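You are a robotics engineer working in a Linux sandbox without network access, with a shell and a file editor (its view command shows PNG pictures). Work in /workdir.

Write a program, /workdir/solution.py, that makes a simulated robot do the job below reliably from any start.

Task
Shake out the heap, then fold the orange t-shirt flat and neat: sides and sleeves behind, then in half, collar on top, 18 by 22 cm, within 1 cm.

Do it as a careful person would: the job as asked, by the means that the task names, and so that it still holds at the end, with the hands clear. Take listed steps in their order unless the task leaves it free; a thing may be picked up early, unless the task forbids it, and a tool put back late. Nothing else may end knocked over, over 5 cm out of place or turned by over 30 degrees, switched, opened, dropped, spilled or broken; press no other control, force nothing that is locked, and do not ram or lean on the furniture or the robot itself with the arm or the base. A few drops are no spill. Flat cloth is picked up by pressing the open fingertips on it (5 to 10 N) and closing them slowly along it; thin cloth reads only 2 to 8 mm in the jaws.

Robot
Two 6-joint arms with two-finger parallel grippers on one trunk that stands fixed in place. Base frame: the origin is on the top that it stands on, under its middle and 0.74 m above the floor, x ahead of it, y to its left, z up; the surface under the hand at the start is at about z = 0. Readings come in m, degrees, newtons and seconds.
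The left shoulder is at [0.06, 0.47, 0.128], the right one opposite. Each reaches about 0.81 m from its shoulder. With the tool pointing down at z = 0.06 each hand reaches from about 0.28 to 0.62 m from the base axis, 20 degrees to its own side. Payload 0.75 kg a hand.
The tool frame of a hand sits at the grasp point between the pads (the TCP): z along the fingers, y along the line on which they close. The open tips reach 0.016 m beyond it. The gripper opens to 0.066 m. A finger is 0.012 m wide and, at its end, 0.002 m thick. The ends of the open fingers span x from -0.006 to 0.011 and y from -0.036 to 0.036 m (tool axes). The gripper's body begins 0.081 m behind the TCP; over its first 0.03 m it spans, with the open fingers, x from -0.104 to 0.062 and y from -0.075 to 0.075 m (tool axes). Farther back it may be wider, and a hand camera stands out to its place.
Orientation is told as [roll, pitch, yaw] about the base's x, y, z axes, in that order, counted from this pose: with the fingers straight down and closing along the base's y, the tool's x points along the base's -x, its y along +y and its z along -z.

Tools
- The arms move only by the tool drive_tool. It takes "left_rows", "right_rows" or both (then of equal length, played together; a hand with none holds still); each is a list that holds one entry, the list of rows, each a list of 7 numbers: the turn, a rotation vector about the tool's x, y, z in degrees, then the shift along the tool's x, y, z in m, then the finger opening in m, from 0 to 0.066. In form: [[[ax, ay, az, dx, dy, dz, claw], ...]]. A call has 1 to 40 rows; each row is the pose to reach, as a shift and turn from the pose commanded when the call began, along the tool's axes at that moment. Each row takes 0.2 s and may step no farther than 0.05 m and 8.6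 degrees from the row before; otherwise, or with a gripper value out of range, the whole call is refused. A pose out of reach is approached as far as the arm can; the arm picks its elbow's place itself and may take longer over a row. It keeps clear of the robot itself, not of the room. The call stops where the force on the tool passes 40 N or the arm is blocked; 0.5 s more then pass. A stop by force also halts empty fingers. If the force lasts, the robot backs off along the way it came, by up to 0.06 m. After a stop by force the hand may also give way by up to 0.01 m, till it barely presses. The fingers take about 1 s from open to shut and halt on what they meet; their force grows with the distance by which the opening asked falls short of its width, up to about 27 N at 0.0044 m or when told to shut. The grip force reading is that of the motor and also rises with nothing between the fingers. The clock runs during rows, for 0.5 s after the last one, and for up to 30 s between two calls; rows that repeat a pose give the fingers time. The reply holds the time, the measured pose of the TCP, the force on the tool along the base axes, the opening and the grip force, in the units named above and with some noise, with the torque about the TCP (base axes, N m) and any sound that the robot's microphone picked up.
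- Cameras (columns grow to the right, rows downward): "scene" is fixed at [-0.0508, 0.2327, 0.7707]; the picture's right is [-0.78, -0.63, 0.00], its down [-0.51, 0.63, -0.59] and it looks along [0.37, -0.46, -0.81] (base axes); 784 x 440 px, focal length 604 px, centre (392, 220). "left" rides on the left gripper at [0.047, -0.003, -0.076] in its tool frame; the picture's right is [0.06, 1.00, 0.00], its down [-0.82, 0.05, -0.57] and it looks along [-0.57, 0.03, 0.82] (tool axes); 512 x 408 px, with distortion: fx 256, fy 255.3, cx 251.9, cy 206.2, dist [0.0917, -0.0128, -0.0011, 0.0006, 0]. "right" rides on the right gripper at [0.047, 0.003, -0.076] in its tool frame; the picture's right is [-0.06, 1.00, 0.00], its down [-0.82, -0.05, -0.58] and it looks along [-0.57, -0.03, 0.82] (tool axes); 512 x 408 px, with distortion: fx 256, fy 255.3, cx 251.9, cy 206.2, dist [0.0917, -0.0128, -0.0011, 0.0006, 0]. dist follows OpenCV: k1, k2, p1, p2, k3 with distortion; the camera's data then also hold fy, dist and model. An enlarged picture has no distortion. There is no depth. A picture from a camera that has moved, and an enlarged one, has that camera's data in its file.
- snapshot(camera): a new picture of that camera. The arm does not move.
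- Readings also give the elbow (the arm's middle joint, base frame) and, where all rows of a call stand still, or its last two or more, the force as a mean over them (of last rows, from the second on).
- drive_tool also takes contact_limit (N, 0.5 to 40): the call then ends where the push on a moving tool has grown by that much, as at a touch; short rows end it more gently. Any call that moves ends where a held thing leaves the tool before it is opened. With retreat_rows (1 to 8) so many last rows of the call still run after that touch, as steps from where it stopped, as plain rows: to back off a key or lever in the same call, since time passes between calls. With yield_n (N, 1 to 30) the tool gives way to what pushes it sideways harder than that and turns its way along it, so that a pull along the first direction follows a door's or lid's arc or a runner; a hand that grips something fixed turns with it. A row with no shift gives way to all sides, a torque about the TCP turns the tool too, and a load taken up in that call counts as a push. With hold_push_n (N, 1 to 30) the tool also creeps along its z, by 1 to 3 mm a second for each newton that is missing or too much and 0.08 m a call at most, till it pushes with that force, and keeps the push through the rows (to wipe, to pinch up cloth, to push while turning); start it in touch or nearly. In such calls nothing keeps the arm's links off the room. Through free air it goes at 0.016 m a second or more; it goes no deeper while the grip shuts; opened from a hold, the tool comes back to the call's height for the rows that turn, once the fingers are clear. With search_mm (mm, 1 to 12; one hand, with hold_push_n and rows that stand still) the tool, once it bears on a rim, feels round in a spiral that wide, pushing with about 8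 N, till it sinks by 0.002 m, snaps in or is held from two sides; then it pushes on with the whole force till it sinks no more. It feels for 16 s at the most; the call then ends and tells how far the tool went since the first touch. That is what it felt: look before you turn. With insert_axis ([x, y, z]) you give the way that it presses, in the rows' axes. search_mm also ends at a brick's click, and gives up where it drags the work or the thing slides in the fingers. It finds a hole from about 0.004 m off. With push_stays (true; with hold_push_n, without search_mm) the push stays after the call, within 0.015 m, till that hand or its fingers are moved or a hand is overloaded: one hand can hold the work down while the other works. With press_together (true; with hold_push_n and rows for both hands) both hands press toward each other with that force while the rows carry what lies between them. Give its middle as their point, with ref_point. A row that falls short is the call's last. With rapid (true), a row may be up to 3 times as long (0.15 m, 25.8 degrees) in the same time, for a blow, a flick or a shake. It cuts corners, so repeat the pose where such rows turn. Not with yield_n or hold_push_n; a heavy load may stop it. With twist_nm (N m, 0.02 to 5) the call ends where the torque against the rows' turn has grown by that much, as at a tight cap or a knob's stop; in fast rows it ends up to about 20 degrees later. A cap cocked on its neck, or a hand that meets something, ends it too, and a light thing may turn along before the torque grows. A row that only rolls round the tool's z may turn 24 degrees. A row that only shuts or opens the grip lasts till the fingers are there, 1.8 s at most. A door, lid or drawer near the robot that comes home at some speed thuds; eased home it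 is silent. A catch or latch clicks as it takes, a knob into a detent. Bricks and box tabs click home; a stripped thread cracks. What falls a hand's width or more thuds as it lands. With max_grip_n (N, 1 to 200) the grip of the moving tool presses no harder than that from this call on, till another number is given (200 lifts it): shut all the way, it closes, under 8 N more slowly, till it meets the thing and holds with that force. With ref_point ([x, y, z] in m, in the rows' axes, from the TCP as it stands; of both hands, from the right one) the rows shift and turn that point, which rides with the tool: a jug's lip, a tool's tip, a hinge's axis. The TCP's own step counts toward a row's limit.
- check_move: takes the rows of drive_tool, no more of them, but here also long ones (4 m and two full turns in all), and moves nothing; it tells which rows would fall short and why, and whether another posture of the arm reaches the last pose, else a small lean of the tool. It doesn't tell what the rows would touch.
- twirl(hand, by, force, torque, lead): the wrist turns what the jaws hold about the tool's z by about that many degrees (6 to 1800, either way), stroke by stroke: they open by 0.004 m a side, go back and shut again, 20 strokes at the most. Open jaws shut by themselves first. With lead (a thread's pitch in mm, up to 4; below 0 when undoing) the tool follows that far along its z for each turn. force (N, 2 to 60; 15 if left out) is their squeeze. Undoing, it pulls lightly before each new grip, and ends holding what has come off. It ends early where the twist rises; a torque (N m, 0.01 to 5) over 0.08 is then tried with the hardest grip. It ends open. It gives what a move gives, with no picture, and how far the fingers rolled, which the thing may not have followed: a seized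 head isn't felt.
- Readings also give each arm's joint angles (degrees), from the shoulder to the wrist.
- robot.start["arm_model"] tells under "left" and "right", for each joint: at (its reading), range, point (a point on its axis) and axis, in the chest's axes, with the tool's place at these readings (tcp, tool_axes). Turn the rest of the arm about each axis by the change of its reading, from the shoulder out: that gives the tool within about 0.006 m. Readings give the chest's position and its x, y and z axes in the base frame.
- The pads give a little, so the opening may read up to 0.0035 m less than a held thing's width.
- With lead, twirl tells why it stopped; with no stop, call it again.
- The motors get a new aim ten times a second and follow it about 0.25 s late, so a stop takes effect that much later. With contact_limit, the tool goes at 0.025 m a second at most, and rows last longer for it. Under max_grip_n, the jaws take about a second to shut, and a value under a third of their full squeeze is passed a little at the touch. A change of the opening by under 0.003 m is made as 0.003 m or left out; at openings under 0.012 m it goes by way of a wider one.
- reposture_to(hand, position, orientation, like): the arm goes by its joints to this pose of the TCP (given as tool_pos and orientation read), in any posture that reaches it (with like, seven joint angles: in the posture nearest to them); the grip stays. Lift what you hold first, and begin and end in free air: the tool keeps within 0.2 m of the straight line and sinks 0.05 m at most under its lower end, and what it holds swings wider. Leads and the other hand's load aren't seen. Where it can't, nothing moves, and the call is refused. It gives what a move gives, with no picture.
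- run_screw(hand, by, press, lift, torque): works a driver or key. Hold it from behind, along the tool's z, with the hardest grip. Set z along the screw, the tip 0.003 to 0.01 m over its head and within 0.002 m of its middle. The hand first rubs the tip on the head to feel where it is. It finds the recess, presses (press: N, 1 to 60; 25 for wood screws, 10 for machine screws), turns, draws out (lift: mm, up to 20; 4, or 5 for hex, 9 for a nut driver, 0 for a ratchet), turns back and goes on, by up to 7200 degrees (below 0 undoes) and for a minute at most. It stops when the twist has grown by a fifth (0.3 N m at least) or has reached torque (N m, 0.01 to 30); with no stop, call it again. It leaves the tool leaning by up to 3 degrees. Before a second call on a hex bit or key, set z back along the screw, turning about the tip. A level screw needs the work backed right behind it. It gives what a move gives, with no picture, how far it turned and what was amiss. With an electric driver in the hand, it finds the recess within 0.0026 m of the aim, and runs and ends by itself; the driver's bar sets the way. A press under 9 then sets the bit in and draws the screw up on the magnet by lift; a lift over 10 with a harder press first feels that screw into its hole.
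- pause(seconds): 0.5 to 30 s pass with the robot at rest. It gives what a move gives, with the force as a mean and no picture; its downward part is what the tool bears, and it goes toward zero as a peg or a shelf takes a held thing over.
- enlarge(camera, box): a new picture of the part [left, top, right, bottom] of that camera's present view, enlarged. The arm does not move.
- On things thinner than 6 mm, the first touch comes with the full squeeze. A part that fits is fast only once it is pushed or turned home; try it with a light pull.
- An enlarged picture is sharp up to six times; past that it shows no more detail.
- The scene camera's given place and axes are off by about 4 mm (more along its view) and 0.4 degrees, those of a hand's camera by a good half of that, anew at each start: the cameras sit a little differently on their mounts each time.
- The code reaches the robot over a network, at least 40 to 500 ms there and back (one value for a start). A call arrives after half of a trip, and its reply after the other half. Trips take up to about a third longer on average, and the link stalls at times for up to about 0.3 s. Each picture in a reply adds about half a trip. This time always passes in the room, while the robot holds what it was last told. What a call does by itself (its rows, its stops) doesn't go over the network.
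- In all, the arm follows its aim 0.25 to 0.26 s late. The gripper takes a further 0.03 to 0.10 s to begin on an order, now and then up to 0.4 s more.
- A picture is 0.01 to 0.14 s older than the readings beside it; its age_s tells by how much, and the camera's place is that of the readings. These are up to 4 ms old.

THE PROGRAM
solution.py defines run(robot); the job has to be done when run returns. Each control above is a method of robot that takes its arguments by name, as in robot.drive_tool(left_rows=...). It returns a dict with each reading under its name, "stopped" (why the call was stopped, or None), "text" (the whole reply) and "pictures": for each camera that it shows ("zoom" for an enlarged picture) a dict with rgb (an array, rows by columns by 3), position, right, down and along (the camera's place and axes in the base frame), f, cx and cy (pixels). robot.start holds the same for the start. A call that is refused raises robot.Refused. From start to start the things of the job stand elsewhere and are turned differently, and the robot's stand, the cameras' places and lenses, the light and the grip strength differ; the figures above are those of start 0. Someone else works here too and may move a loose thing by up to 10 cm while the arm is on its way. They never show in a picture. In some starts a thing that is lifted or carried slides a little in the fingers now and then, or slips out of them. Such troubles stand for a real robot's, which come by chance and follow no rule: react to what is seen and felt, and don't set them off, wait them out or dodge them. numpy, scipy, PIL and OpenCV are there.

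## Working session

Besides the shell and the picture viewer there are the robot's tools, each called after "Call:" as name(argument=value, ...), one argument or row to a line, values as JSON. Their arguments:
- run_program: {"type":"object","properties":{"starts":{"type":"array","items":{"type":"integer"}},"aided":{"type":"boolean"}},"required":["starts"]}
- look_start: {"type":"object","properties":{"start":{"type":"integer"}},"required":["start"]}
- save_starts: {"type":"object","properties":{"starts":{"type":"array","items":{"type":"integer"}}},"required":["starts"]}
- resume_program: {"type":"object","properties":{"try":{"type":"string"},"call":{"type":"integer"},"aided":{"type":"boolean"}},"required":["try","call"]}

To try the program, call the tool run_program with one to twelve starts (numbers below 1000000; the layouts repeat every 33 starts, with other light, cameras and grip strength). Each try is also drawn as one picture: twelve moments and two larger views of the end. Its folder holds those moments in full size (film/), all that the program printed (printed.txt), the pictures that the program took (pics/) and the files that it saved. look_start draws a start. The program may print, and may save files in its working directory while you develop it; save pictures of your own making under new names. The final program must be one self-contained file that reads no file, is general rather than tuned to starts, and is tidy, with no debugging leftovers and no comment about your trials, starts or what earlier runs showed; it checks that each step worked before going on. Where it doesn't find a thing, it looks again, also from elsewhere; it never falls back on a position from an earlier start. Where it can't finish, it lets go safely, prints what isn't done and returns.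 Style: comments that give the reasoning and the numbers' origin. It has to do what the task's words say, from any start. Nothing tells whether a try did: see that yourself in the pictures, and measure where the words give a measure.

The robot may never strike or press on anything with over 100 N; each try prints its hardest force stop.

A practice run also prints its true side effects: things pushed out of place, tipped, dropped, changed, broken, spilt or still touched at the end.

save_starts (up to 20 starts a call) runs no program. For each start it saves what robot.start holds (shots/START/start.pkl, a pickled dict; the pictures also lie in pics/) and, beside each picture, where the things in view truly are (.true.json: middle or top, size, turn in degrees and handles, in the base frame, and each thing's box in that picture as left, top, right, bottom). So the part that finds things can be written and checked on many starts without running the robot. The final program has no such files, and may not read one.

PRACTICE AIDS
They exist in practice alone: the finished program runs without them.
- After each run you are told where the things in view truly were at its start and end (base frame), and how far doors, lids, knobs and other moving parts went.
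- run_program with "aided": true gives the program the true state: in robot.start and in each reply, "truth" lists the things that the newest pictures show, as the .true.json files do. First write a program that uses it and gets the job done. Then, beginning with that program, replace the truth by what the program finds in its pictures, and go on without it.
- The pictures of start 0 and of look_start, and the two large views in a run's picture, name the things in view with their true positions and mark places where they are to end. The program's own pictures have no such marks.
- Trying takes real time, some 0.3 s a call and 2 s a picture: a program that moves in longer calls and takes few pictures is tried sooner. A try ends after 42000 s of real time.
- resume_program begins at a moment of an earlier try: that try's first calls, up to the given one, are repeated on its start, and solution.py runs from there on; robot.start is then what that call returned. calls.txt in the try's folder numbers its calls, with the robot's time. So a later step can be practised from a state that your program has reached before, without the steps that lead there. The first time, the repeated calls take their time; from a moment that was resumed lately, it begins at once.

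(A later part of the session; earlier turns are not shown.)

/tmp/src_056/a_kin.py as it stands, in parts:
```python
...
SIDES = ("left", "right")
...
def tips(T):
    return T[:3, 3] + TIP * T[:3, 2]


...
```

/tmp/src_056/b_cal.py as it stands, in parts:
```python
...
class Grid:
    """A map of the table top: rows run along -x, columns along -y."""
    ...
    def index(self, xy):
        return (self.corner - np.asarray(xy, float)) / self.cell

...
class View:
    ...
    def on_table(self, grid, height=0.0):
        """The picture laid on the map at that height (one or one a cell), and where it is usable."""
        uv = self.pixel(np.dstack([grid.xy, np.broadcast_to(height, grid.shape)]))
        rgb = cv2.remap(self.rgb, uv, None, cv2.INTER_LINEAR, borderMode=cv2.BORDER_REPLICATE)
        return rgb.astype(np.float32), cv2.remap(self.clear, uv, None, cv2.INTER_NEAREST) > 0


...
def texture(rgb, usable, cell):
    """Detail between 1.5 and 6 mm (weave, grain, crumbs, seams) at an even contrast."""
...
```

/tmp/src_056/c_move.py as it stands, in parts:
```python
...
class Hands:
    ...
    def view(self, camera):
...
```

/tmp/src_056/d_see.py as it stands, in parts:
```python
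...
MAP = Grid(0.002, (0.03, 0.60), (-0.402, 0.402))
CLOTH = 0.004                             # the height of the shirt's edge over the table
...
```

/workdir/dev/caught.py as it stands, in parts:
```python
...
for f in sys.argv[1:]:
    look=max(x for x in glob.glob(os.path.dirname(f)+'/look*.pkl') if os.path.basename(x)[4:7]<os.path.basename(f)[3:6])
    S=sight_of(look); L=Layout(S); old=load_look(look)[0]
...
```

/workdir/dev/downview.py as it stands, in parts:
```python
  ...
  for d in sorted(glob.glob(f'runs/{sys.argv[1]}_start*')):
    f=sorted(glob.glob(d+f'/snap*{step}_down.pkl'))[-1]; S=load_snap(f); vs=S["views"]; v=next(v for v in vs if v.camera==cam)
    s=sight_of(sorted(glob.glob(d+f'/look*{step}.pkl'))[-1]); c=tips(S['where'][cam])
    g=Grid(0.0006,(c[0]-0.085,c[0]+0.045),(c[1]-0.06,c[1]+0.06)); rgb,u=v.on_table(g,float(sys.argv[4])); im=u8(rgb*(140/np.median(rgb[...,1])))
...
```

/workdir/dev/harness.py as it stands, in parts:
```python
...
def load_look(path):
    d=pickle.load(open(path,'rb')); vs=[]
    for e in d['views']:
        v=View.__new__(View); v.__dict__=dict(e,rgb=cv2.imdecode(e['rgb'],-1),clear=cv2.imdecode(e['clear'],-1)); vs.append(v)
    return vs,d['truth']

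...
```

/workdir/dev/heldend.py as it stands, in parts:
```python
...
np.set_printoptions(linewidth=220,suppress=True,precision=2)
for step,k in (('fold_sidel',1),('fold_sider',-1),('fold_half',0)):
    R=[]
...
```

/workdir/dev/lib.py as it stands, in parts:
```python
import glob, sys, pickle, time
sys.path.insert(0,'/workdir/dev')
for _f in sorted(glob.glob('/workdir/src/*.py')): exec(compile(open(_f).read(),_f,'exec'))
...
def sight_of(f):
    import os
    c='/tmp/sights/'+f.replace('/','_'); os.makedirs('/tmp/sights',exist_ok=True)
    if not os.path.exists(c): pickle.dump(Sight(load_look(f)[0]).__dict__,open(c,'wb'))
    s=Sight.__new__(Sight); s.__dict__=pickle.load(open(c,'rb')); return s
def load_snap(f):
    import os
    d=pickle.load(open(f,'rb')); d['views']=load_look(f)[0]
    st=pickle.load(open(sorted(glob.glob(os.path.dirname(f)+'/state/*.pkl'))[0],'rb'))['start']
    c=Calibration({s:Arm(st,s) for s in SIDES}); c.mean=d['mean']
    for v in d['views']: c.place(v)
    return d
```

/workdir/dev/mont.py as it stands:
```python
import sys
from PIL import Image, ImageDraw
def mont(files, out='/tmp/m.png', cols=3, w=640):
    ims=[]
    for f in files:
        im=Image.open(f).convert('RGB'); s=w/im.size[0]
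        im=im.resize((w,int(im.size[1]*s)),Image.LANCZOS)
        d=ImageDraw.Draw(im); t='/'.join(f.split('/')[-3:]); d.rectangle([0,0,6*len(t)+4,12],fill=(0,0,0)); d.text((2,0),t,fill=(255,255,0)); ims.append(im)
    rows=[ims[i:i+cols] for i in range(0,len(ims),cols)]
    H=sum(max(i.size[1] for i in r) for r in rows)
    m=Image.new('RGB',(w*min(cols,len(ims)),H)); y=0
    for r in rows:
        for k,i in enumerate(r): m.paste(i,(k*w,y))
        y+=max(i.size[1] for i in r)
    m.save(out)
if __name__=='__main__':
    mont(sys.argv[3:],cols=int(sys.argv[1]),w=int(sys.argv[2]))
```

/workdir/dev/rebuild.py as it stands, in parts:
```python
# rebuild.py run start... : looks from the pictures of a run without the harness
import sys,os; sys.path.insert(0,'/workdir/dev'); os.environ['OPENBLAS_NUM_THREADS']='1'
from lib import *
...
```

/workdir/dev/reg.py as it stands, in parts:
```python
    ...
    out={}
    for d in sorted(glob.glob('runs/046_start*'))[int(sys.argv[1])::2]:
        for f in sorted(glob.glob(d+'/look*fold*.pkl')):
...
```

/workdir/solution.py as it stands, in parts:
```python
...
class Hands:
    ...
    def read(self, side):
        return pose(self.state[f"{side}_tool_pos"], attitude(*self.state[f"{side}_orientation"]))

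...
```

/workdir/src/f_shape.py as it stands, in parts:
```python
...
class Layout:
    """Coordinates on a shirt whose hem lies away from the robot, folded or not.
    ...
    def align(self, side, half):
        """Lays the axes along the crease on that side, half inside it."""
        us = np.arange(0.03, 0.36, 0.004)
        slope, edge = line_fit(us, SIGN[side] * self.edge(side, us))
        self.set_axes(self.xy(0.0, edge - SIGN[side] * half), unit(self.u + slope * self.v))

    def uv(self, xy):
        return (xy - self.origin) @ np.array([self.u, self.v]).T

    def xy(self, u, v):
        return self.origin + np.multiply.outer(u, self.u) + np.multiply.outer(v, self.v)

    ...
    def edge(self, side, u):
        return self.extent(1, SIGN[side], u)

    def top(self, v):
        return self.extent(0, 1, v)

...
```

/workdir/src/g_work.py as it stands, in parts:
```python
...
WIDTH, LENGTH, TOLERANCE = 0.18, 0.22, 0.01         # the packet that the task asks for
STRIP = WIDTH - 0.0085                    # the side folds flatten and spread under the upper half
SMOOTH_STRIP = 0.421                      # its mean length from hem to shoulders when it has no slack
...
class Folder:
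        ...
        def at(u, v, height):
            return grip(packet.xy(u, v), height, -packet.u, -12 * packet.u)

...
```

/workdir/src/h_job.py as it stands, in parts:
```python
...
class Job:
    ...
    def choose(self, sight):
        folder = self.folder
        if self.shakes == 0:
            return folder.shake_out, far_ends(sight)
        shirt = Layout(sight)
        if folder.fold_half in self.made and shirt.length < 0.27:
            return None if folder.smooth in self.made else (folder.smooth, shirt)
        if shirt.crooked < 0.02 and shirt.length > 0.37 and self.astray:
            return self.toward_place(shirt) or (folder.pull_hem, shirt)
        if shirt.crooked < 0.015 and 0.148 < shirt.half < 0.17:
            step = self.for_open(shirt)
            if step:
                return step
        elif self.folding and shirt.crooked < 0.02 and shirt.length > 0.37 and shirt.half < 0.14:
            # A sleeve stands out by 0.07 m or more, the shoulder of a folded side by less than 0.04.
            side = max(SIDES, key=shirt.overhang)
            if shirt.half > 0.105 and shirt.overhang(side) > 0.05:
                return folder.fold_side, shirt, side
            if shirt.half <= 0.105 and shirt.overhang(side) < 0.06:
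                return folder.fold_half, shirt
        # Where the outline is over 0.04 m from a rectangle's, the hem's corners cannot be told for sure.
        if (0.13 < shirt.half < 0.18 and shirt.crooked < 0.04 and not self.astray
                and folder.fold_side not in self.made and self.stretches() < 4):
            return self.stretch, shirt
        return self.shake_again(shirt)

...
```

```bash
cd /workdir; ls runs/046_start83/snap*.pkl; cat > dev/downreg.py <<'E'
import sys,os,copy; os.environ['OPENBLAS_NUM_THREADS']='1'; sys.path.insert(0,'/workdir/dev')
from lib import *
np.set_printoptions(precision=1)
def mosaic(views,S,g):
    h=CLOTH*np.clip(MAP.at(S.mask,g.xy),0,1)
    d,w=np.sum([texture(*v.on_table(g,h),g.cell) for v in views if v.camera!='scene'],0); return (d/np.maximum(w,1)).astype(np.float32),h
def reg(view,old,S,c):
    g=Grid(0.001,(c[0]-0.14,min(c[0]+0.14,0.58)),(c[1]-0.14,c[1]+0.14)); M,h=mosaic(old,S,g)
    new,w=texture(*view.on_table(g,h),g.cell); dist=np.linalg.norm(g.xy-c[:2],axis=2); new=(new*(dist>0.025)*(dist<0.11)).astype(np.float32)
    span=16; sc=cv2.matchTemplate(np.pad(M,span),new,cv2.TM_CCORR_NORMED)/np.sqrt((new!=0).mean()+1e-9)
    p=np.array(np.unravel_index(sc.argmax(),sc.shape))-span
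    return -p*1.0,sc.max()          # true minus believed, base x y in mm
R=[]
for d in sorted(glob.glob('runs/046_start*')):
    row=[int(d[-2:])]; looks=sorted(glob.glob(d+'/look*.pkl')); txt=''
    for step in ('fold_sidel','fold_sider','fold_half'):
        f=sorted(glob.glob(d+f'/snap*{step}_down.pkl'))[-1]; lf=sorted(glob.glob(d+f'/look*{step}.pkl'))[-1]
        D=load_snap(f); S=sight_of(lf); old=load_look(lf)[0]; N=sight_of(looks[looks.index(lf)+1]); L=Layout(S)
        txt+=' | '
        for cam in SIDES:
            v=[v for v in D['views'] if v.camera==cam]
            if not v: row+=[np.nan]*2; continue
            p,q=reg(v[0],old,S,tips(D['where'][cam])); row+=list(p); txt+='%3d %3d (%.2f) '%(*p,q)
        G=copy.copy(L)
        if step=='fold_sider': G.align('left',0.089)
        G.points=MAP.xy[N.mask]; G.cells=G.uv(G.points)
        if step=='fold_half': e=[G.top(v+np.linspace(-0.01,0.01,5)).mean()*1000 for v in (0.055,-0.055)]
        else: e=[G.edge('left' if step[-1]=='l' else 'right',u+np.linspace(-0.03,0.03,7)).mean()*1000 for u in (0.06,0.30)]
        row+=e; txt+=' -> %3d %3d'%tuple(e)
    R.append(row); print(row[0],txt,flush=True)
R=np.array(R)[:,1:]; np.set_printoptions(precision=2); print(R.mean(0),R.std(0),sep='\n')
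for k in range(3): print(np.corrcoef(R[:,6*k:6*k+6].T)[4:])
E
time python3 dev/downreg.py
```

```text
runs/046_start83/snap165_fold_sidel_down.pkl
runs/046_start83/snap177_fold_sidel_held.pkl
runs/046_start83/snap182_fold_sidel_risen.pkl
runs/046_start83/snap203_fold_sider_down.pkl
runs/046_start83/snap215_fold_sider_held.pkl
runs/046_start83/snap220_fold_sider_risen.pkl
runs/046_start83/snap241_fold_half_down.pkl
runs/046_start83/snap253_fold_half_held.pkl
runs/046_start83/snap258_fold_half_risen.pkl
82  |  -5  -7 (0.20)   3   0 (0.28)  ->  94  95 |   7  -4 (0.19)   0   0 (0.20)  -> 101 104 |   1   1 (0.47)   1   1 (0.53)  -> 222 221
83  |   0   0 (0.46)  -4  -6 (0.38)  ->  93  93 |  -1   5 (0.21)   0   0 (0.73)  ->  89  92 |   3   2 (0.47)   2 -15 (0.53)  -> 213 214
84  |  -1   0 (0.43)   4   1 (0.43)  ->  97  93 |   0   5 (0.37)   1   3 (0.49)  ->  92  91 |  -1  13 (0.50)   2  -9 (0.59)  -> 222 215
85  |  -1   0 (0.29)   8  10 (0.35)  ->  97  92 |  -3   5 (0.33)   0   1 (0.43)  ->  91 104 |   0  14 (0.47)  -1   3 (0.38)  -> 219 221
86  |   0  -1 (0.53)  15  -7 (0.29)  ->  98  97 |  -1   3 (0.21)  -2   2 (0.41)  ->  94  97 |  -1   0 (0.41)  -2   4 (0.50)  -> 226 224
87  |   3   1 (0.46)   3   4 (0.38)  -> 103  91 |   3   3 (0.38)   0   1 (0.44)  ->  97  93 |   4   1 (0.47)   3 -10 (0.59)  -> 213 216
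88  |  -3  -1 (0.40)   8  16 (0.33)  ->  91  93 |  -2   5 (0.17)  -3   2 (0.31)  ->  95  92 |   0  16 (0.54)   0  -3 (0.61)  -> 213 214
89  |  -2  -1 (0.49)  -6  -9 (0.38)  ->  99  94 | -15  -7 (0.33)   0   2 (0.55)  ->  98  91 |  -1  -1 (0.38)   0 -13 (0.54)  -> 218 208
90  |   1  -3 (0.43)  -2  -2 (0.29)  ->  95  98 |   2  -5 (0.25)  -4   1 (0.51)  ->  89  89 |  -2  -2 (0.42)  -1  -2 (0.52)  -> 223 219
91  |   2  -1 (0.22)   0  -5 (0.28)  ->  99  91 |   4  -2 (0.17)   0   0 (0.48)  ->  98  95 |   2   0 (0.50)   3 -12 (0.51)  -> 215 212
92  |   2   2 (0.37)   8  10 (0.24)  ->  98  89 |   0   6 (0.24)   0   1 (0.36)  ->  88  77 |   5  12 (0.31)   3 -11 (0.53)  -> 212 213
93  |  -1  -1 (0.34)   0   7 (0.36)  ->  98  91 |   2   1 (0.11)  -2   1 (0.39)  -> 100  94 |   0  -4 (0.56)   2 -12 (0.47)  -> 219 223
[ -0.42  -1.     3.08   1.58  97.4   93.56  -0.33   1.25  -0.83   1.17  94.83  93.75   0.83   4.33   1.    -6.58 218.34 217.18]
[2.18 2.16 5.72 7.57 3.09 2.52 5.17 4.38 1.46 0.9  4.24 6.65 2.11 6.87 1.68 6.47 4.58 4.73]
[[ 0.62  0.42 -0.01 -0.23  1.   -0.31]
 [-0.28 -0.56  0.04 -0.49 -0.31  1.  ]]
[[ 0.13 -0.49  0.06 -0.13  1.    0.51]
 [ 0.17 -0.18  0.09 -0.22  0.51  1.  ]]
[[-0.79 -0.29 -0.66  0.61  1.    0.59]
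 [-0.28 -0.16 -0.42  0.67  0.59  1.  ]]
real	0m53.978s
user	0m58.579s
sys	0m4.841s
```

```bash
cd /workdir; python3 - <<'E'
def sub(f,a,b):
    t=open(f).read(); assert t.count(a)==1,(f,a,t.count(a)); open(f,'w').write(t.replace(a,b))
sub('src/h_job.py','''        # Where the outline is over 0.04 m from a rectangle's, the hem's corners cannot be told for sure.
        if (0.13 < shirt.half < 0.18 and shirt.crooked < 0.04 and''','''        # Where the outline is over 0.03 m from a rectangle's, the hem's corners cannot be told for sure.
        if (0.13 < shirt.half < 0.18 and shirt.crooked < 0.03 and''')
sub('src/g_work.py','STRIP = WIDTH - 0.0085                    #','STRIP = WIDTH - 0.008                     #')
E
cat src/*.py > solution.py; python3 -c "import solution"; diff dev/final_052.py solution.py; cp solution.py dev/final_060.py; cp -r src /tmp/src_060
cat dev/x15.py; python3 dev/dry.py dev/x15.py runs/050_start96/look*.pkl 2>&1 | cut -c1-110 | tail -14
echo; python3 dev/dry.py dev/x15.py runs/056_start130/look017_x.pkl runs/056_start130/look049_x.pkl runs/058_start130/look069*.pkl runs/058_start130/look094*.pkl $(ls runs/050_start96/look*.pkl | tail -n +4) 2>&1 | cut -c1-110 | tail -16
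```

```text
801c801
< SHOULDER = 0.13                           # this far from the middle a shoulder is taken, short of the sleeve
---
> SHOULDER = 0.15                           # this far from the middle a shoulder is taken, above the body's side
831c831
<     Shoulders that are turned out stand some 0.08 m before the line between the cuffs. Were the
---
>     Shoulders that are turned out stand some 0.06 m before the line between the cuffs. Were the
840c840
<         if ahead < 0.05:
---
>         if ahead < 0.04:
966c966
< STRIP = WIDTH - 0.0085                    # the side folds flatten and spread under the upper half
---
> STRIP = WIDTH - 0.008                     # the side folds flatten and spread under the upper half
1065c1065
<         the cuffs and 0.39 m below the shoulders, so these are laid down nearer.
---
>         the cuffs and 0.38 m below the shoulders, so these are laid down nearer.
1068c1068
<         span, hang, last = (SHOULDER + 0.003, 0.39, 0.16) if by_shoulders else (0.235, 0.32, 0.28)
---
>         span, hang, last = (SHOULDER + 0.003, 0.38, 0.16) if by_shoulders else (0.235, 0.32, 0.28)
1274a1275
>         self.folding = False                    # whether a side's fold has been begun since then
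1284a1286
>             self.folding |= step[0] == folder.fold_side
1295c1297
<                 self.shakes, self.made = self.shakes + 1, []
---
>                 self.shakes, self.made, self.folding = self.shakes + 1, [], False
1313c1315
<         elif shirt.crooked < 0.02 and shirt.length > 0.37 and shirt.half < 0.14:
---
>         elif self.folding and shirt.crooked < 0.02 and shirt.length > 0.37 and shirt.half < 0.14:
1320c1322,1324
<         if 0.13 < shirt.half < 0.18 and not self.astray and folder.fold_side not in self.made and self.stretches() < 5:
---
>         # Where the outline is over 0.03 m from a rectangle's, the hem's corners cannot be told for sure.
>         if (0.13 < shirt.half < 0.18 and shirt.crooked < 0.03 and not self.astray
>                 and folder.fold_side not in self.made and self.stretches() < 4):
def run(robot):
    P,hands,eyes=setup(robot); job=Job(hands,eyes); watch(P,hands,eyes,job)
    work(job)
STEP spread_sleeves half 0.159 len 0.422 crooked 0.006 at [ 0.527 -0.024] turn 11.0 over 0.072 0.086 size [0.4
STEP pull_shoulders half 0.159 len 0.406 crooked 0.006 at [ 0.514 -0.025] turn 12.1 over 0.082 0.085 size [0.4
STEP pull_hem half 0.159 len 0.419 crooked 0.004 at [0.475 0.008] turn 1.8 over 0.075 0.088 size [0.421 0.41 ]
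STEP fold_sidel half 0.158 len 0.428 crooked 0.007 at [ 0.531 -0.005] turn 0.7 over 0.075 0.087 size [0.419 0.
STEP fold_sider half 0.121 len 0.427 crooked 0.002 at [ 0.532 -0.034] turn -2.3 over 0.006 0.077 size [0.293 0
STEP fold_half half 0.087 len 0.429 crooked 0.002 at [ 0.533 -0.002] turn -1.8 over 0.004 0.001 size [0.175 0.
STEP smooth half 0.090 len 0.224 crooked 0.002 at [0.541 0.001] turn -2.8 over 0.003 0.001 size [0.182 0.224] 
STEP end half 0.090 len 0.225 crooked 0.002 at [0.542 0.001] turn -3.0 over 0.004 0.001 size [0.182 0.226] whi
The shirt is folded to 18.2 by 22.6 cm.
0 ok 1055 5.3
The shirt is folded to 18.2 by 22.6 cm.
3 ok 1055 5.4
The shirt is folded to 18.2 by 22.6 cm.
5 ok 1055 5.3

STEP open_collar half 0.157 len 0.295 crooked 0.005 at [0.521 0.016] turn -2.3 over 0.055 0.097 size [0.401 0.
STEP shake_out half 0.163 len 0.294 crooked 0.069 at [ 0.373 -0.005] turn -5.6 over 0.076 0.063 size [0.331 0.
STEP spread_sleeves half 0.157 len 0.437 crooked 0.004 at [0.525 0.019] turn -3.7 over 0.077 0.077 size [0.41 
STEP pull_shoulders half 0.159 len 0.406 crooked 0.006 at [ 0.514 -0.025] turn 12.1 over 0.082 0.085 size [0.4
STEP pull_hem half 0.159 len 0.419 crooked 0.004 at [0.475 0.008] turn 1.8 over 0.075 0.088 size [0.421 0.41 ]
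STEP fold_sidel half 0.158 len 0.428 crooked 0.007 at [ 0.531 -0.005] turn 0.7 over 0.075 0.087 size [0.419 0.
STEP fold_sider half 0.121 len 0.427 crooked 0.002 at [ 0.532 -0.034] turn -2.3 over 0.006 0.077 size [0.293 0
STEP fold_half half 0.087 len 0.429 crooked 0.002 at [ 0.533 -0.002] turn -1.8 over 0.004 0.001 size [0.175 0.
STEP smooth half 0.090 len 0.224 crooked 0.002 at [0.541 0.001] turn -2.8 over 0.003 0.001 size [0.182 0.224] 
STEP end half 0.090 len 0.225 crooked 0.002 at [0.542 0.001] turn -3.0 over 0.004 0.001 size [0.182 0.226] whi
The shirt is folded to 18.2 by 22.6 cm.
0 ok 1166 5.3
The shirt is folded to 18.2 by 22.6 cm.
3 ok 1166 6.0
The shirt is folded to 18.2 by 22.6 cm.
5 ok 1166 6.8
```

```bash
cd /workdir; cmp solution.py dev/final_060.py && echo tidy
```

```text
tidy
```

Call:
run_program(
  starts=[132,133,134,135,136,137,138,139,140,141,142,143],
  aided=false,
)

```text
start 132: the program ran to its end; ended at 483 s after 255 calls; force stops 0; side effects: none; picture: runs/060_start132/film.png
truly, at the start (base frame, m): orange t-shirt middle [0.208, -0.078, 0.032], its own corners (two of the hem, then the upper outer ends) [[0.128, -0.077, 0.001], [0.201, -0.074, 0.001], [0.249, -0.18, 0.001], [0.159, 0.003, 0.001]], the middle of its top edge [0.29, -0.107, 0.005], 21% lying open
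truly, at the end (base frame, m): orange t-shirt middle [0.411, -0.016, 0.012], its own corners (two of the hem, then the upper outer ends) [[0.53, 0.004, 0.015], [0.527, -0.069, 0.015], [0.382, -0.005, 0.006], [0.385, -0.075, 0.017]], the middle of its top edge [0.493, -0.022, 0.006], 27% lying open
The shirt is folded to 18.5 by 22.2 cm.

start 133: the program ran to its end; ended at 456 s after 322 calls; force stops 0; side effects: none; picture: runs/060_start133/film.png
truly, at the start (base frame, m): orange t-shirt middle [0.302, 0.021, 0.032], its own corners (two of the hem, then the upper outer ends) [[0.228, -0.007, 0.001], [0.295, 0.022, 0.001], [0.379, -0.059, 0.001], [0.227, 0.078, 0.001]], the middle of its top edge [0.389, 0.024, 0.005], 21% lying open
truly, at the end (base frame, m): orange t-shirt middle [0.41, -0.007, 0.012], its own corners (two of the hem, then the upper outer ends) [[0.527, 0.014, 0.012], [0.524, -0.03, 0.016], [0.398, 0.001, 0.013], [0.407, -0.071, 0.014]], the middle of its top edge [0.493, -0.005, 0.006], 27% lying open
The shirt is folded to 17.3 by 22.3 cm.

start 134: the program ran to its end; ended at 456 s after 255 calls; force stops 0; side effects: none; picture: runs/060_start134/film.png
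truly, at the start (base frame, m): orange t-shirt middle [0.203, 0.095, 0.032], its own corners (two of the hem, then the upper outer ends) [[0.125, 0.08, 0.001], [0.196, 0.097, 0.001], [0.265, 0.003, 0.001], [0.138, 0.164, 0.001]], the middle of its top edge [0.289, 0.083, 0.005], 20% lying open
truly, at the end (base frame, m): orange t-shirt middle [0.41, -0.007, 0.012], its own corners (two of the hem, then the upper outer ends) [[0.533, 0.015, 0.016], [0.531, -0.052, 0.016], [0.365, 0.029, 0.005], [0.396, -0.041, 0.017]], the middle of its top edge [0.492, -0.029, 0.006], 29% lying open
The shirt is folded to 18.9 by 22.8 cm.

start 135: the program ran to its end; ended at 428 s after 275 calls; force stops 0; side effects: none; picture: runs/060_start135/film.png
truly, at the start (base frame, m): orange t-shirt middle [0.303, 0.026, 0.032], its own corners (two of the hem, then the upper outer ends) [[0.227, 0.002, 0.001], [0.295, 0.027, 0.001], [0.375, -0.058, 0.001], [0.23, 0.087, 0.001]], the middle of its top edge [0.389, 0.024, 0.005], 21% lying open
truly, at the end (base frame, m): orange t-shirt middle [0.418, -0.011, 0.012], its own corners (two of the hem, then the upper outer ends) [[0.529, 0.019, 0.013], [0.538, -0.054, 0.017], [0.388, 0.024, 0.017], [0.412, -0.048, 0.015]], the middle of its top edge [0.497, -0.015, 0.006], 29% lying open
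The shirt is folded to 19.0 by 21.6 cm.

start 136: the program ran to its end; ended at 416 s after 255 calls; force stops 0; side effects: none; picture: runs/060_start136/film.png
truly, at the start (base frame, m): orange t-shirt middle [0.304, -0.003, 0.032], its own corners (two of the hem, then the upper outer ends) [[0.225, -0.01, 0.001], [0.297, 0.001, 0.001], [0.356, -0.1, 0.001], [0.247, 0.073, 0.001]], the middle of its top edge [0.388, -0.023, 0.005], 21% lying open
truly, at the end (base frame, m): orange t-shirt middle [0.415, 0.0, 0.012], its own corners (two of the hem, then the upper outer ends) [[0.534, 0.028, 0.013], [0.538, -0.033, 0.014], [0.4, 0.044, 0.016], [0.414, -0.043, 0.023]], the middle of its top edge [0.493, -0.018, 0.006], 27% lying open
The shirt is folded to 18.2 by 22.5 cm.

start 137: the program ran to its end; ended at 363 s after 255 calls; force stops 0; side effects: none; picture: runs/060_start137/film.png
truly, at the start (base frame, m): orange t-shirt middle [0.22, 0.104, 0.032], its own corners (two of the hem, then the upper outer ends) [[0.144, 0.127, 0.001], [0.215, 0.109, 0.001], [0.232, -0.006, 0.001], [0.195, 0.195, 0.001]], the middle of its top edge [0.291, 0.054, 0.005], 20% lying open
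truly, at the end (base frame, m): orange t-shirt middle [0.403, -0.005, 0.013], its own corners (two of the hem, then the upper outer ends) [[0.533, 0.009, 0.013], [0.53, -0.048, 0.012], [0.339, 0.015, 0.008], [0.401, -0.043, 0.019]], the middle of its top edge [0.483, -0.018, 0.006], 30% lying open
The shirt is folded to 18.6 by 22.9 cm.

start 138: the program ran to its end; ended at 905 s after 521 calls; force stops 0; side effects: none; picture: runs/060_start138/film.png
truly, at the start (base frame, m): orange t-shirt middle [0.315, -0.018, 0.032], its own corners (two of the hem, then the upper outer ends) [[0.236, -0.023, 0.001], [0.308, -0.014, 0.001], [0.365, -0.116, 0.001], [0.259, 0.059, 0.001]], the middle of its top edge [0.399, -0.04, 0.005], 20% lying open
truly, at the end (base frame, m): orange t-shirt middle [0.416, 0.001, 0.012], its own corners (two of the hem, then the upper outer ends) [[0.54, 0.04, 0.017], [0.526, -0.014, 0.017], [0.396, 0.038, 0.014], [0.407, -0.056, 0.017]], the middle of its top edge [0.497, 0.002, 0.006], 27% lying open
The shirt is folded to 18.1 by 22.0 cm.

start 139: the program ran to its end; ended at 435 s after 254 calls; force stops 0; side effects: none; picture: runs/060_start139/film.png
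truly, at the start (base frame, m): orange t-shirt middle [0.313, 0.021, 0.032], its own corners (two of the hem, then the upper outer ends) [[0.236, 0.004, 0.001], [0.306, 0.023, 0.001], [0.378, -0.069, 0.001], [0.247, 0.088, 0.001]], the middle of its top edge [0.4, 0.011, 0.005], 20% lying open
truly, at the end (base frame, m): orange t-shirt middle [0.421, -0.008, 0.013], its own corners (two of the hem, then the upper outer ends) [[0.541, 0.017, 0.01], [0.543, -0.039, 0.012], [0.398, 0.005, 0.01], [0.402, -0.053, 0.022]], the middle of its top edge [0.499, -0.019, 0.006], 28% lying open
The shirt is folded to 17.8 by 22.4 cm.

start 140: the program ran to its end; ended at 435 s after 306 calls; force stops 0; side effects: none; picture: runs/060_start140/film.png
truly, at the start (base frame, m): orange t-shirt middle [0.336, 0.028, 0.032], its own corners (two of the hem, then the upper outer ends) [[0.257, 0.04, 0.001], [0.33, 0.033, 0.001], [0.365, -0.078, 0.001], [0.297, 0.115, 0.001]], the middle of its top edge [0.413, -0.01, 0.005], 21% lying open
truly, at the end (base frame, m): orange t-shirt middle [0.4, -0.016, 0.012], its own corners (two of the hem, then the upper outer ends) [[0.513, 0.031, 0.01], [0.513, -0.034, 0.015], [0.394, 0.007, 0.005], [0.392, -0.073, 0.014]], the middle of its top edge [0.467, -0.022, 0.006], 27% lying open
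The shirt is folded to 18.2 by 22.1 cm.

start 141: the program ran to its end; ended at 404 s after 279 calls; force stops 0; side effects: none; picture: runs/060_start141/film.png
truly, at the start (base frame, m): orange t-shirt middle [0.279, 0.018, 0.032], its own corners (two of the hem, then the upper outer ends) [[0.2, 0.021, 0.001], [0.273, 0.022, 0.001], [0.318, -0.085, 0.001], [0.232, 0.1, 0.001]], the middle of its top edge [0.36, -0.013, 0.005], 21% lying open
truly, at the end (base frame, m): orange t-shirt middle [0.416, -0.007, 0.013], its own corners (two of the hem, then the upper outer ends) [[0.532, 0.03, 0.014], [0.535, -0.03, 0.015], [0.366, 0.019, 0.009], [0.418, -0.058, 0.014]], the middle of its top edge [0.493, -0.001, 0.006], 27% lying open
The shirt is folded to 17.9 by 22.1 cm.

start 142: the program ran to its end; ended at 445 s after 275 calls; force stops 0; side effects: none; picture: runs/060_start142/film.png
truly, at the start (base frame, m): orange t-shirt middle [0.337, 0.076, 0.032], its own corners (two of the hem, then the upper outer ends) [[0.263, 0.046, 0.001], [0.329, 0.077, 0.001], [0.415, -0.002, 0.001], [0.26, 0.131, 0.001]], the middle of its top edge [0.424, 0.081, 0.005], 21% lying open
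truly, at the end (base frame, m): orange t-shirt middle [0.415, 0.004, 0.013], its own corners (two of the hem, then the upper outer ends) [[0.53, 0.046, 0.012], [0.53, 0.001, 0.018], [0.371, 0.053, 0.015], [0.421, -0.041, 0.013]], the middle of its top edge [0.507, -0.019, 0.011], 26% lying open
The shirt is folded to 17.3 by 22.0 cm.

start 143: the program ran to its end; ended at 479 s after 283 calls; force stops 0; side effects: none; picture: runs/060_start143/film.png
truly, at the start (base frame, m): orange t-shirt middle [0.293, -0.008, 0.032], its own corners (two of the hem, then the upper outer ends) [[0.215, -0.023, 0.001], [0.286, -0.006, 0.001], [0.354, -0.101, 0.001], [0.229, 0.061, 0.001]], the middle of its top edge [0.379, -0.021, 0.005], 21% lying open
truly, at the end (base frame, m): orange t-shirt middle [0.419, 0.003, 0.013], its own corners (two of the hem, then the upper outer ends) [[0.538, 0.031, 0.012], [0.545, -0.024, 0.019], [0.389, 0.05, 0.01], [0.399, -0.037, 0.021]], the middle of its top edge [0.503, -0.009, 0.006], 27% lying open
The shirt is folded to 17.7 by 22.9 cm.
```

Call:
save_starts(
  starts=[140,141,142,143],
)

```text
shots/140: start.pkl, pics/000_scene.true.json, pics/000_right.true.json, pics/000_left.true.json
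shots/141: start.pkl, pics/000_scene.true.json, pics/000_right.true.json, pics/000_left.true.json
shots/142: start.pkl, pics/000_scene.true.json, pics/000_right.true.json, pics/000_left.true.json
shots/143: start.pkl, pics/000_scene.true.json, pics/000_right.true.json, pics/000_left.true.json
```

```bash
cd /workdir; cmp solution.py dev/final_060.py && echo tidy; nproc; for s in 132 133 134 135 136 137 138 139 140 141 142 143; do echo $s; done | xargs -P 4 -I{} sh -c 'python3 dev/rebuild.py 060 {} >/dev/null 2>&1'; for s in 132 133 134 135 136 137 138 139 140 141 142 143; do echo "$s $(grep -c STEP runs/060_start$s/log.txt) looks; $(cat runs/060_start$s/printed.txt | tr '\n' ' ') $(grep STEP runs/060_start$s/log.txt | tail -1 | cut -c1-125)"; done; cat dev/tops.py; cat dev/rects.py
```

```text
tidy
2
132 10 looks; The shirt is folded to 18.5 by 22.2 cm.  STEP end half 0.091 len 0.222 crooked 0.004 at [ 0.539 -0.022] turn 2.1 over 0.003 0.003 size [0.185 0.222] white 1482 seams 
133 12 looks; The shirt is folded to 17.3 by 22.3 cm.  STEP end half 0.086 len 0.224 crooked 0.003 at [ 0.536 -0.002] turn -1.1 over 0.002 0.001 size [0.173 0.223] white 1677 seams
134 10 looks; The shirt is folded to 18.9 by 22.8 cm.  STEP end half 0.093 len 0.228 crooked 0.003 at [ 0.546 -0.012] turn 5.1 over 0.002 0.002 size [0.188 0.229] white 1427 seams 
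135 11 looks; The shirt is folded to 19.0 by 21.6 cm.  STEP end half 0.094 len 0.215 crooked 0.005 at [ 0.54  -0.011] turn -1.1 over 0.003 0.001 size [0.19  0.216] white 1432 seams
136 10 looks; The shirt is folded to 18.2 by 22.5 cm.  STEP end half 0.090 len 0.225 crooked 0.003 at [ 0.537 -0.007] turn 2.7 over 0.001 0.002 size [0.182 0.225] white 1482 seams 
137 10 looks; The shirt is folded to 18.6 by 22.9 cm.  STEP end half 0.092 len 0.231 crooked 0.002 at [ 0.539 -0.016] turn 4.5 over 0.002 0.003 size [0.186 0.228] white 1485 seams 
138 21 looks; The shirt is folded to 18.1 by 22.0 cm.  STEP end half 0.090 len 0.223 crooked 0.003 at [0.543 0.002] turn -1.6 over 0.003 0.002 size [0.181 0.22 ] white 1355 seams  
139 10 looks; The shirt is folded to 17.8 by 22.4 cm.  STEP end half 0.088 len 0.227 crooked 0.003 at [ 0.545 -0.006] turn -1.4 over 0.002 0.002 size [0.178 0.224] white 1484 seams
140 11 looks; The shirt is folded to 18.2 by 22.1 cm.  STEP end half 0.090 len 0.222 crooked 0.003 at [0.531 0.001] turn -5.1 over 0.001 0.004 size [0.182 0.223] white 1275 seams  
141 10 looks; The shirt is folded to 17.9 by 22.1 cm.  STEP end half 0.087 len 0.223 crooked 0.003 at [0.549 0.002] turn -3.0 over 0.002 0.008 size [0.178 0.221] white 1398 seams  
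142 10 looks; The shirt is folded to 17.3 by 22.0 cm.  STEP end half 0.086 len 0.220 crooked 0.003 at [0.531 0.01 ] turn -1.6 over 0.002 0.001 size [0.173 0.221] white 1605 seams  
143 10 looks; The shirt is folded to 17.7 by 22.9 cm.  STEP end half 0.087 len 0.232 crooked 0.003 at [0.547 0.002] turn -0.9 over 0.002 0.002 size [0.178 0.228] white 1381 seams  
import sys; sys.path.insert(0,'/workdir/dev')
from lib import *
# tops.py tag views cols run_start...
ims=[]
for n in sys.argv[4:]:
    r,s=n.split('_'); fs=sorted(glob.glob(f'runs/{r}_start{s}/look*{sys.argv[1]}*.pkl'))
    if not fs: continue
    vs,t=load_look(fs[-1]); c=np.array(t[0]['corners'])[:,:2].mean(0) if t else np.array([0.42,0.0])
    for k in sys.argv[2].split(','):
        g=Grid(0.0009,(c[0]-0.14,c[0]+0.14),(c[1]-0.12,c[1]+0.12)); rgb,u=vs[int(k)].on_table(g,0.025); im=u8(rgb*(150/np.median(rgb[...,1])))
        L=im[...,1].astype(np.float32); im=u8(im*0.9+(1.0*(L-blur(L,0.012/g.cell)))[...,None])
        if t: cv2.circle(im,tuple(g.index(t[0]['neck'][:2]).round().astype(int)[::-1].tolist()),3,(255,0,255),-1)
        cv2.putText(im,n+(f" z{t[0]['top_z']*1000:.0f}" if t else ''),(3,12),0,0.45,(0,0,0)); ims.append(im)
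tile(ims,int(sys.argv[3]))
import sys; sys.path.insert(0,'/workdir/dev')
from lib import *
ims=[]
for f in sorted(glob.glob(f'runs/{sys.argv[1]}_start*/look*_{sys.argv[2]}.pkl')):
    vs,t=load_look(f); S=sight_of(f); L=Layout(S); s=0.0007
    U,Vv=np.meshgrid(np.arange(-0.02,0.25,s),np.arange(0.115,-0.115,-s),indexing='ij'); xy=L.xy(U,Vv)
    g=Grid(0.001,(0.2,0.6),(-0.2,0.2)); im=fused(vs,g,0.010); ix=g.index(xy).astype(np.float32); im=cv2.remap(im,ix[...,1],ix[...,0],1)
    px=lambda uv:np.c_[(0.115-uv[:,1])/s,(uv[:,0]+0.02)/s].round().astype(np.int32)
    cv2.polylines(im,[px(L.uv(outline(S.mask)))],True,(0,255,0)); cv2.polylines(im,[px(np.array([[0,.09],[.22,.09],[.22,-.09],[0,-.09]]))],True,(0,0,255))
    if t:
        for p in px(L.uv(np.array(t[0]['corners']+t[0]['own_corners'][:2])[:,:2])): cv2.circle(im,tuple(p.tolist()),3,(255,0,255),-1)
    cv2.putText(im,f.split('/')[1][9:]+' %.0f %.0f'%tuple(L.size()*1000),(3,12),0,0.45,(0,0,0)); ims.append(im)
tile(ims,4)
```

```bash
cd /workdir; python3 dev/tops.py end 5 4 $(for s in $(seq 132 143); do echo 060_$s; done); cp /tmp/m.png /tmp/tops.png; python3 dev/mont.py 3 620 $(for s in $(seq 132 143); do ls runs/060_start$s/film/11_*.png; done)
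```

```text
(no output)
```

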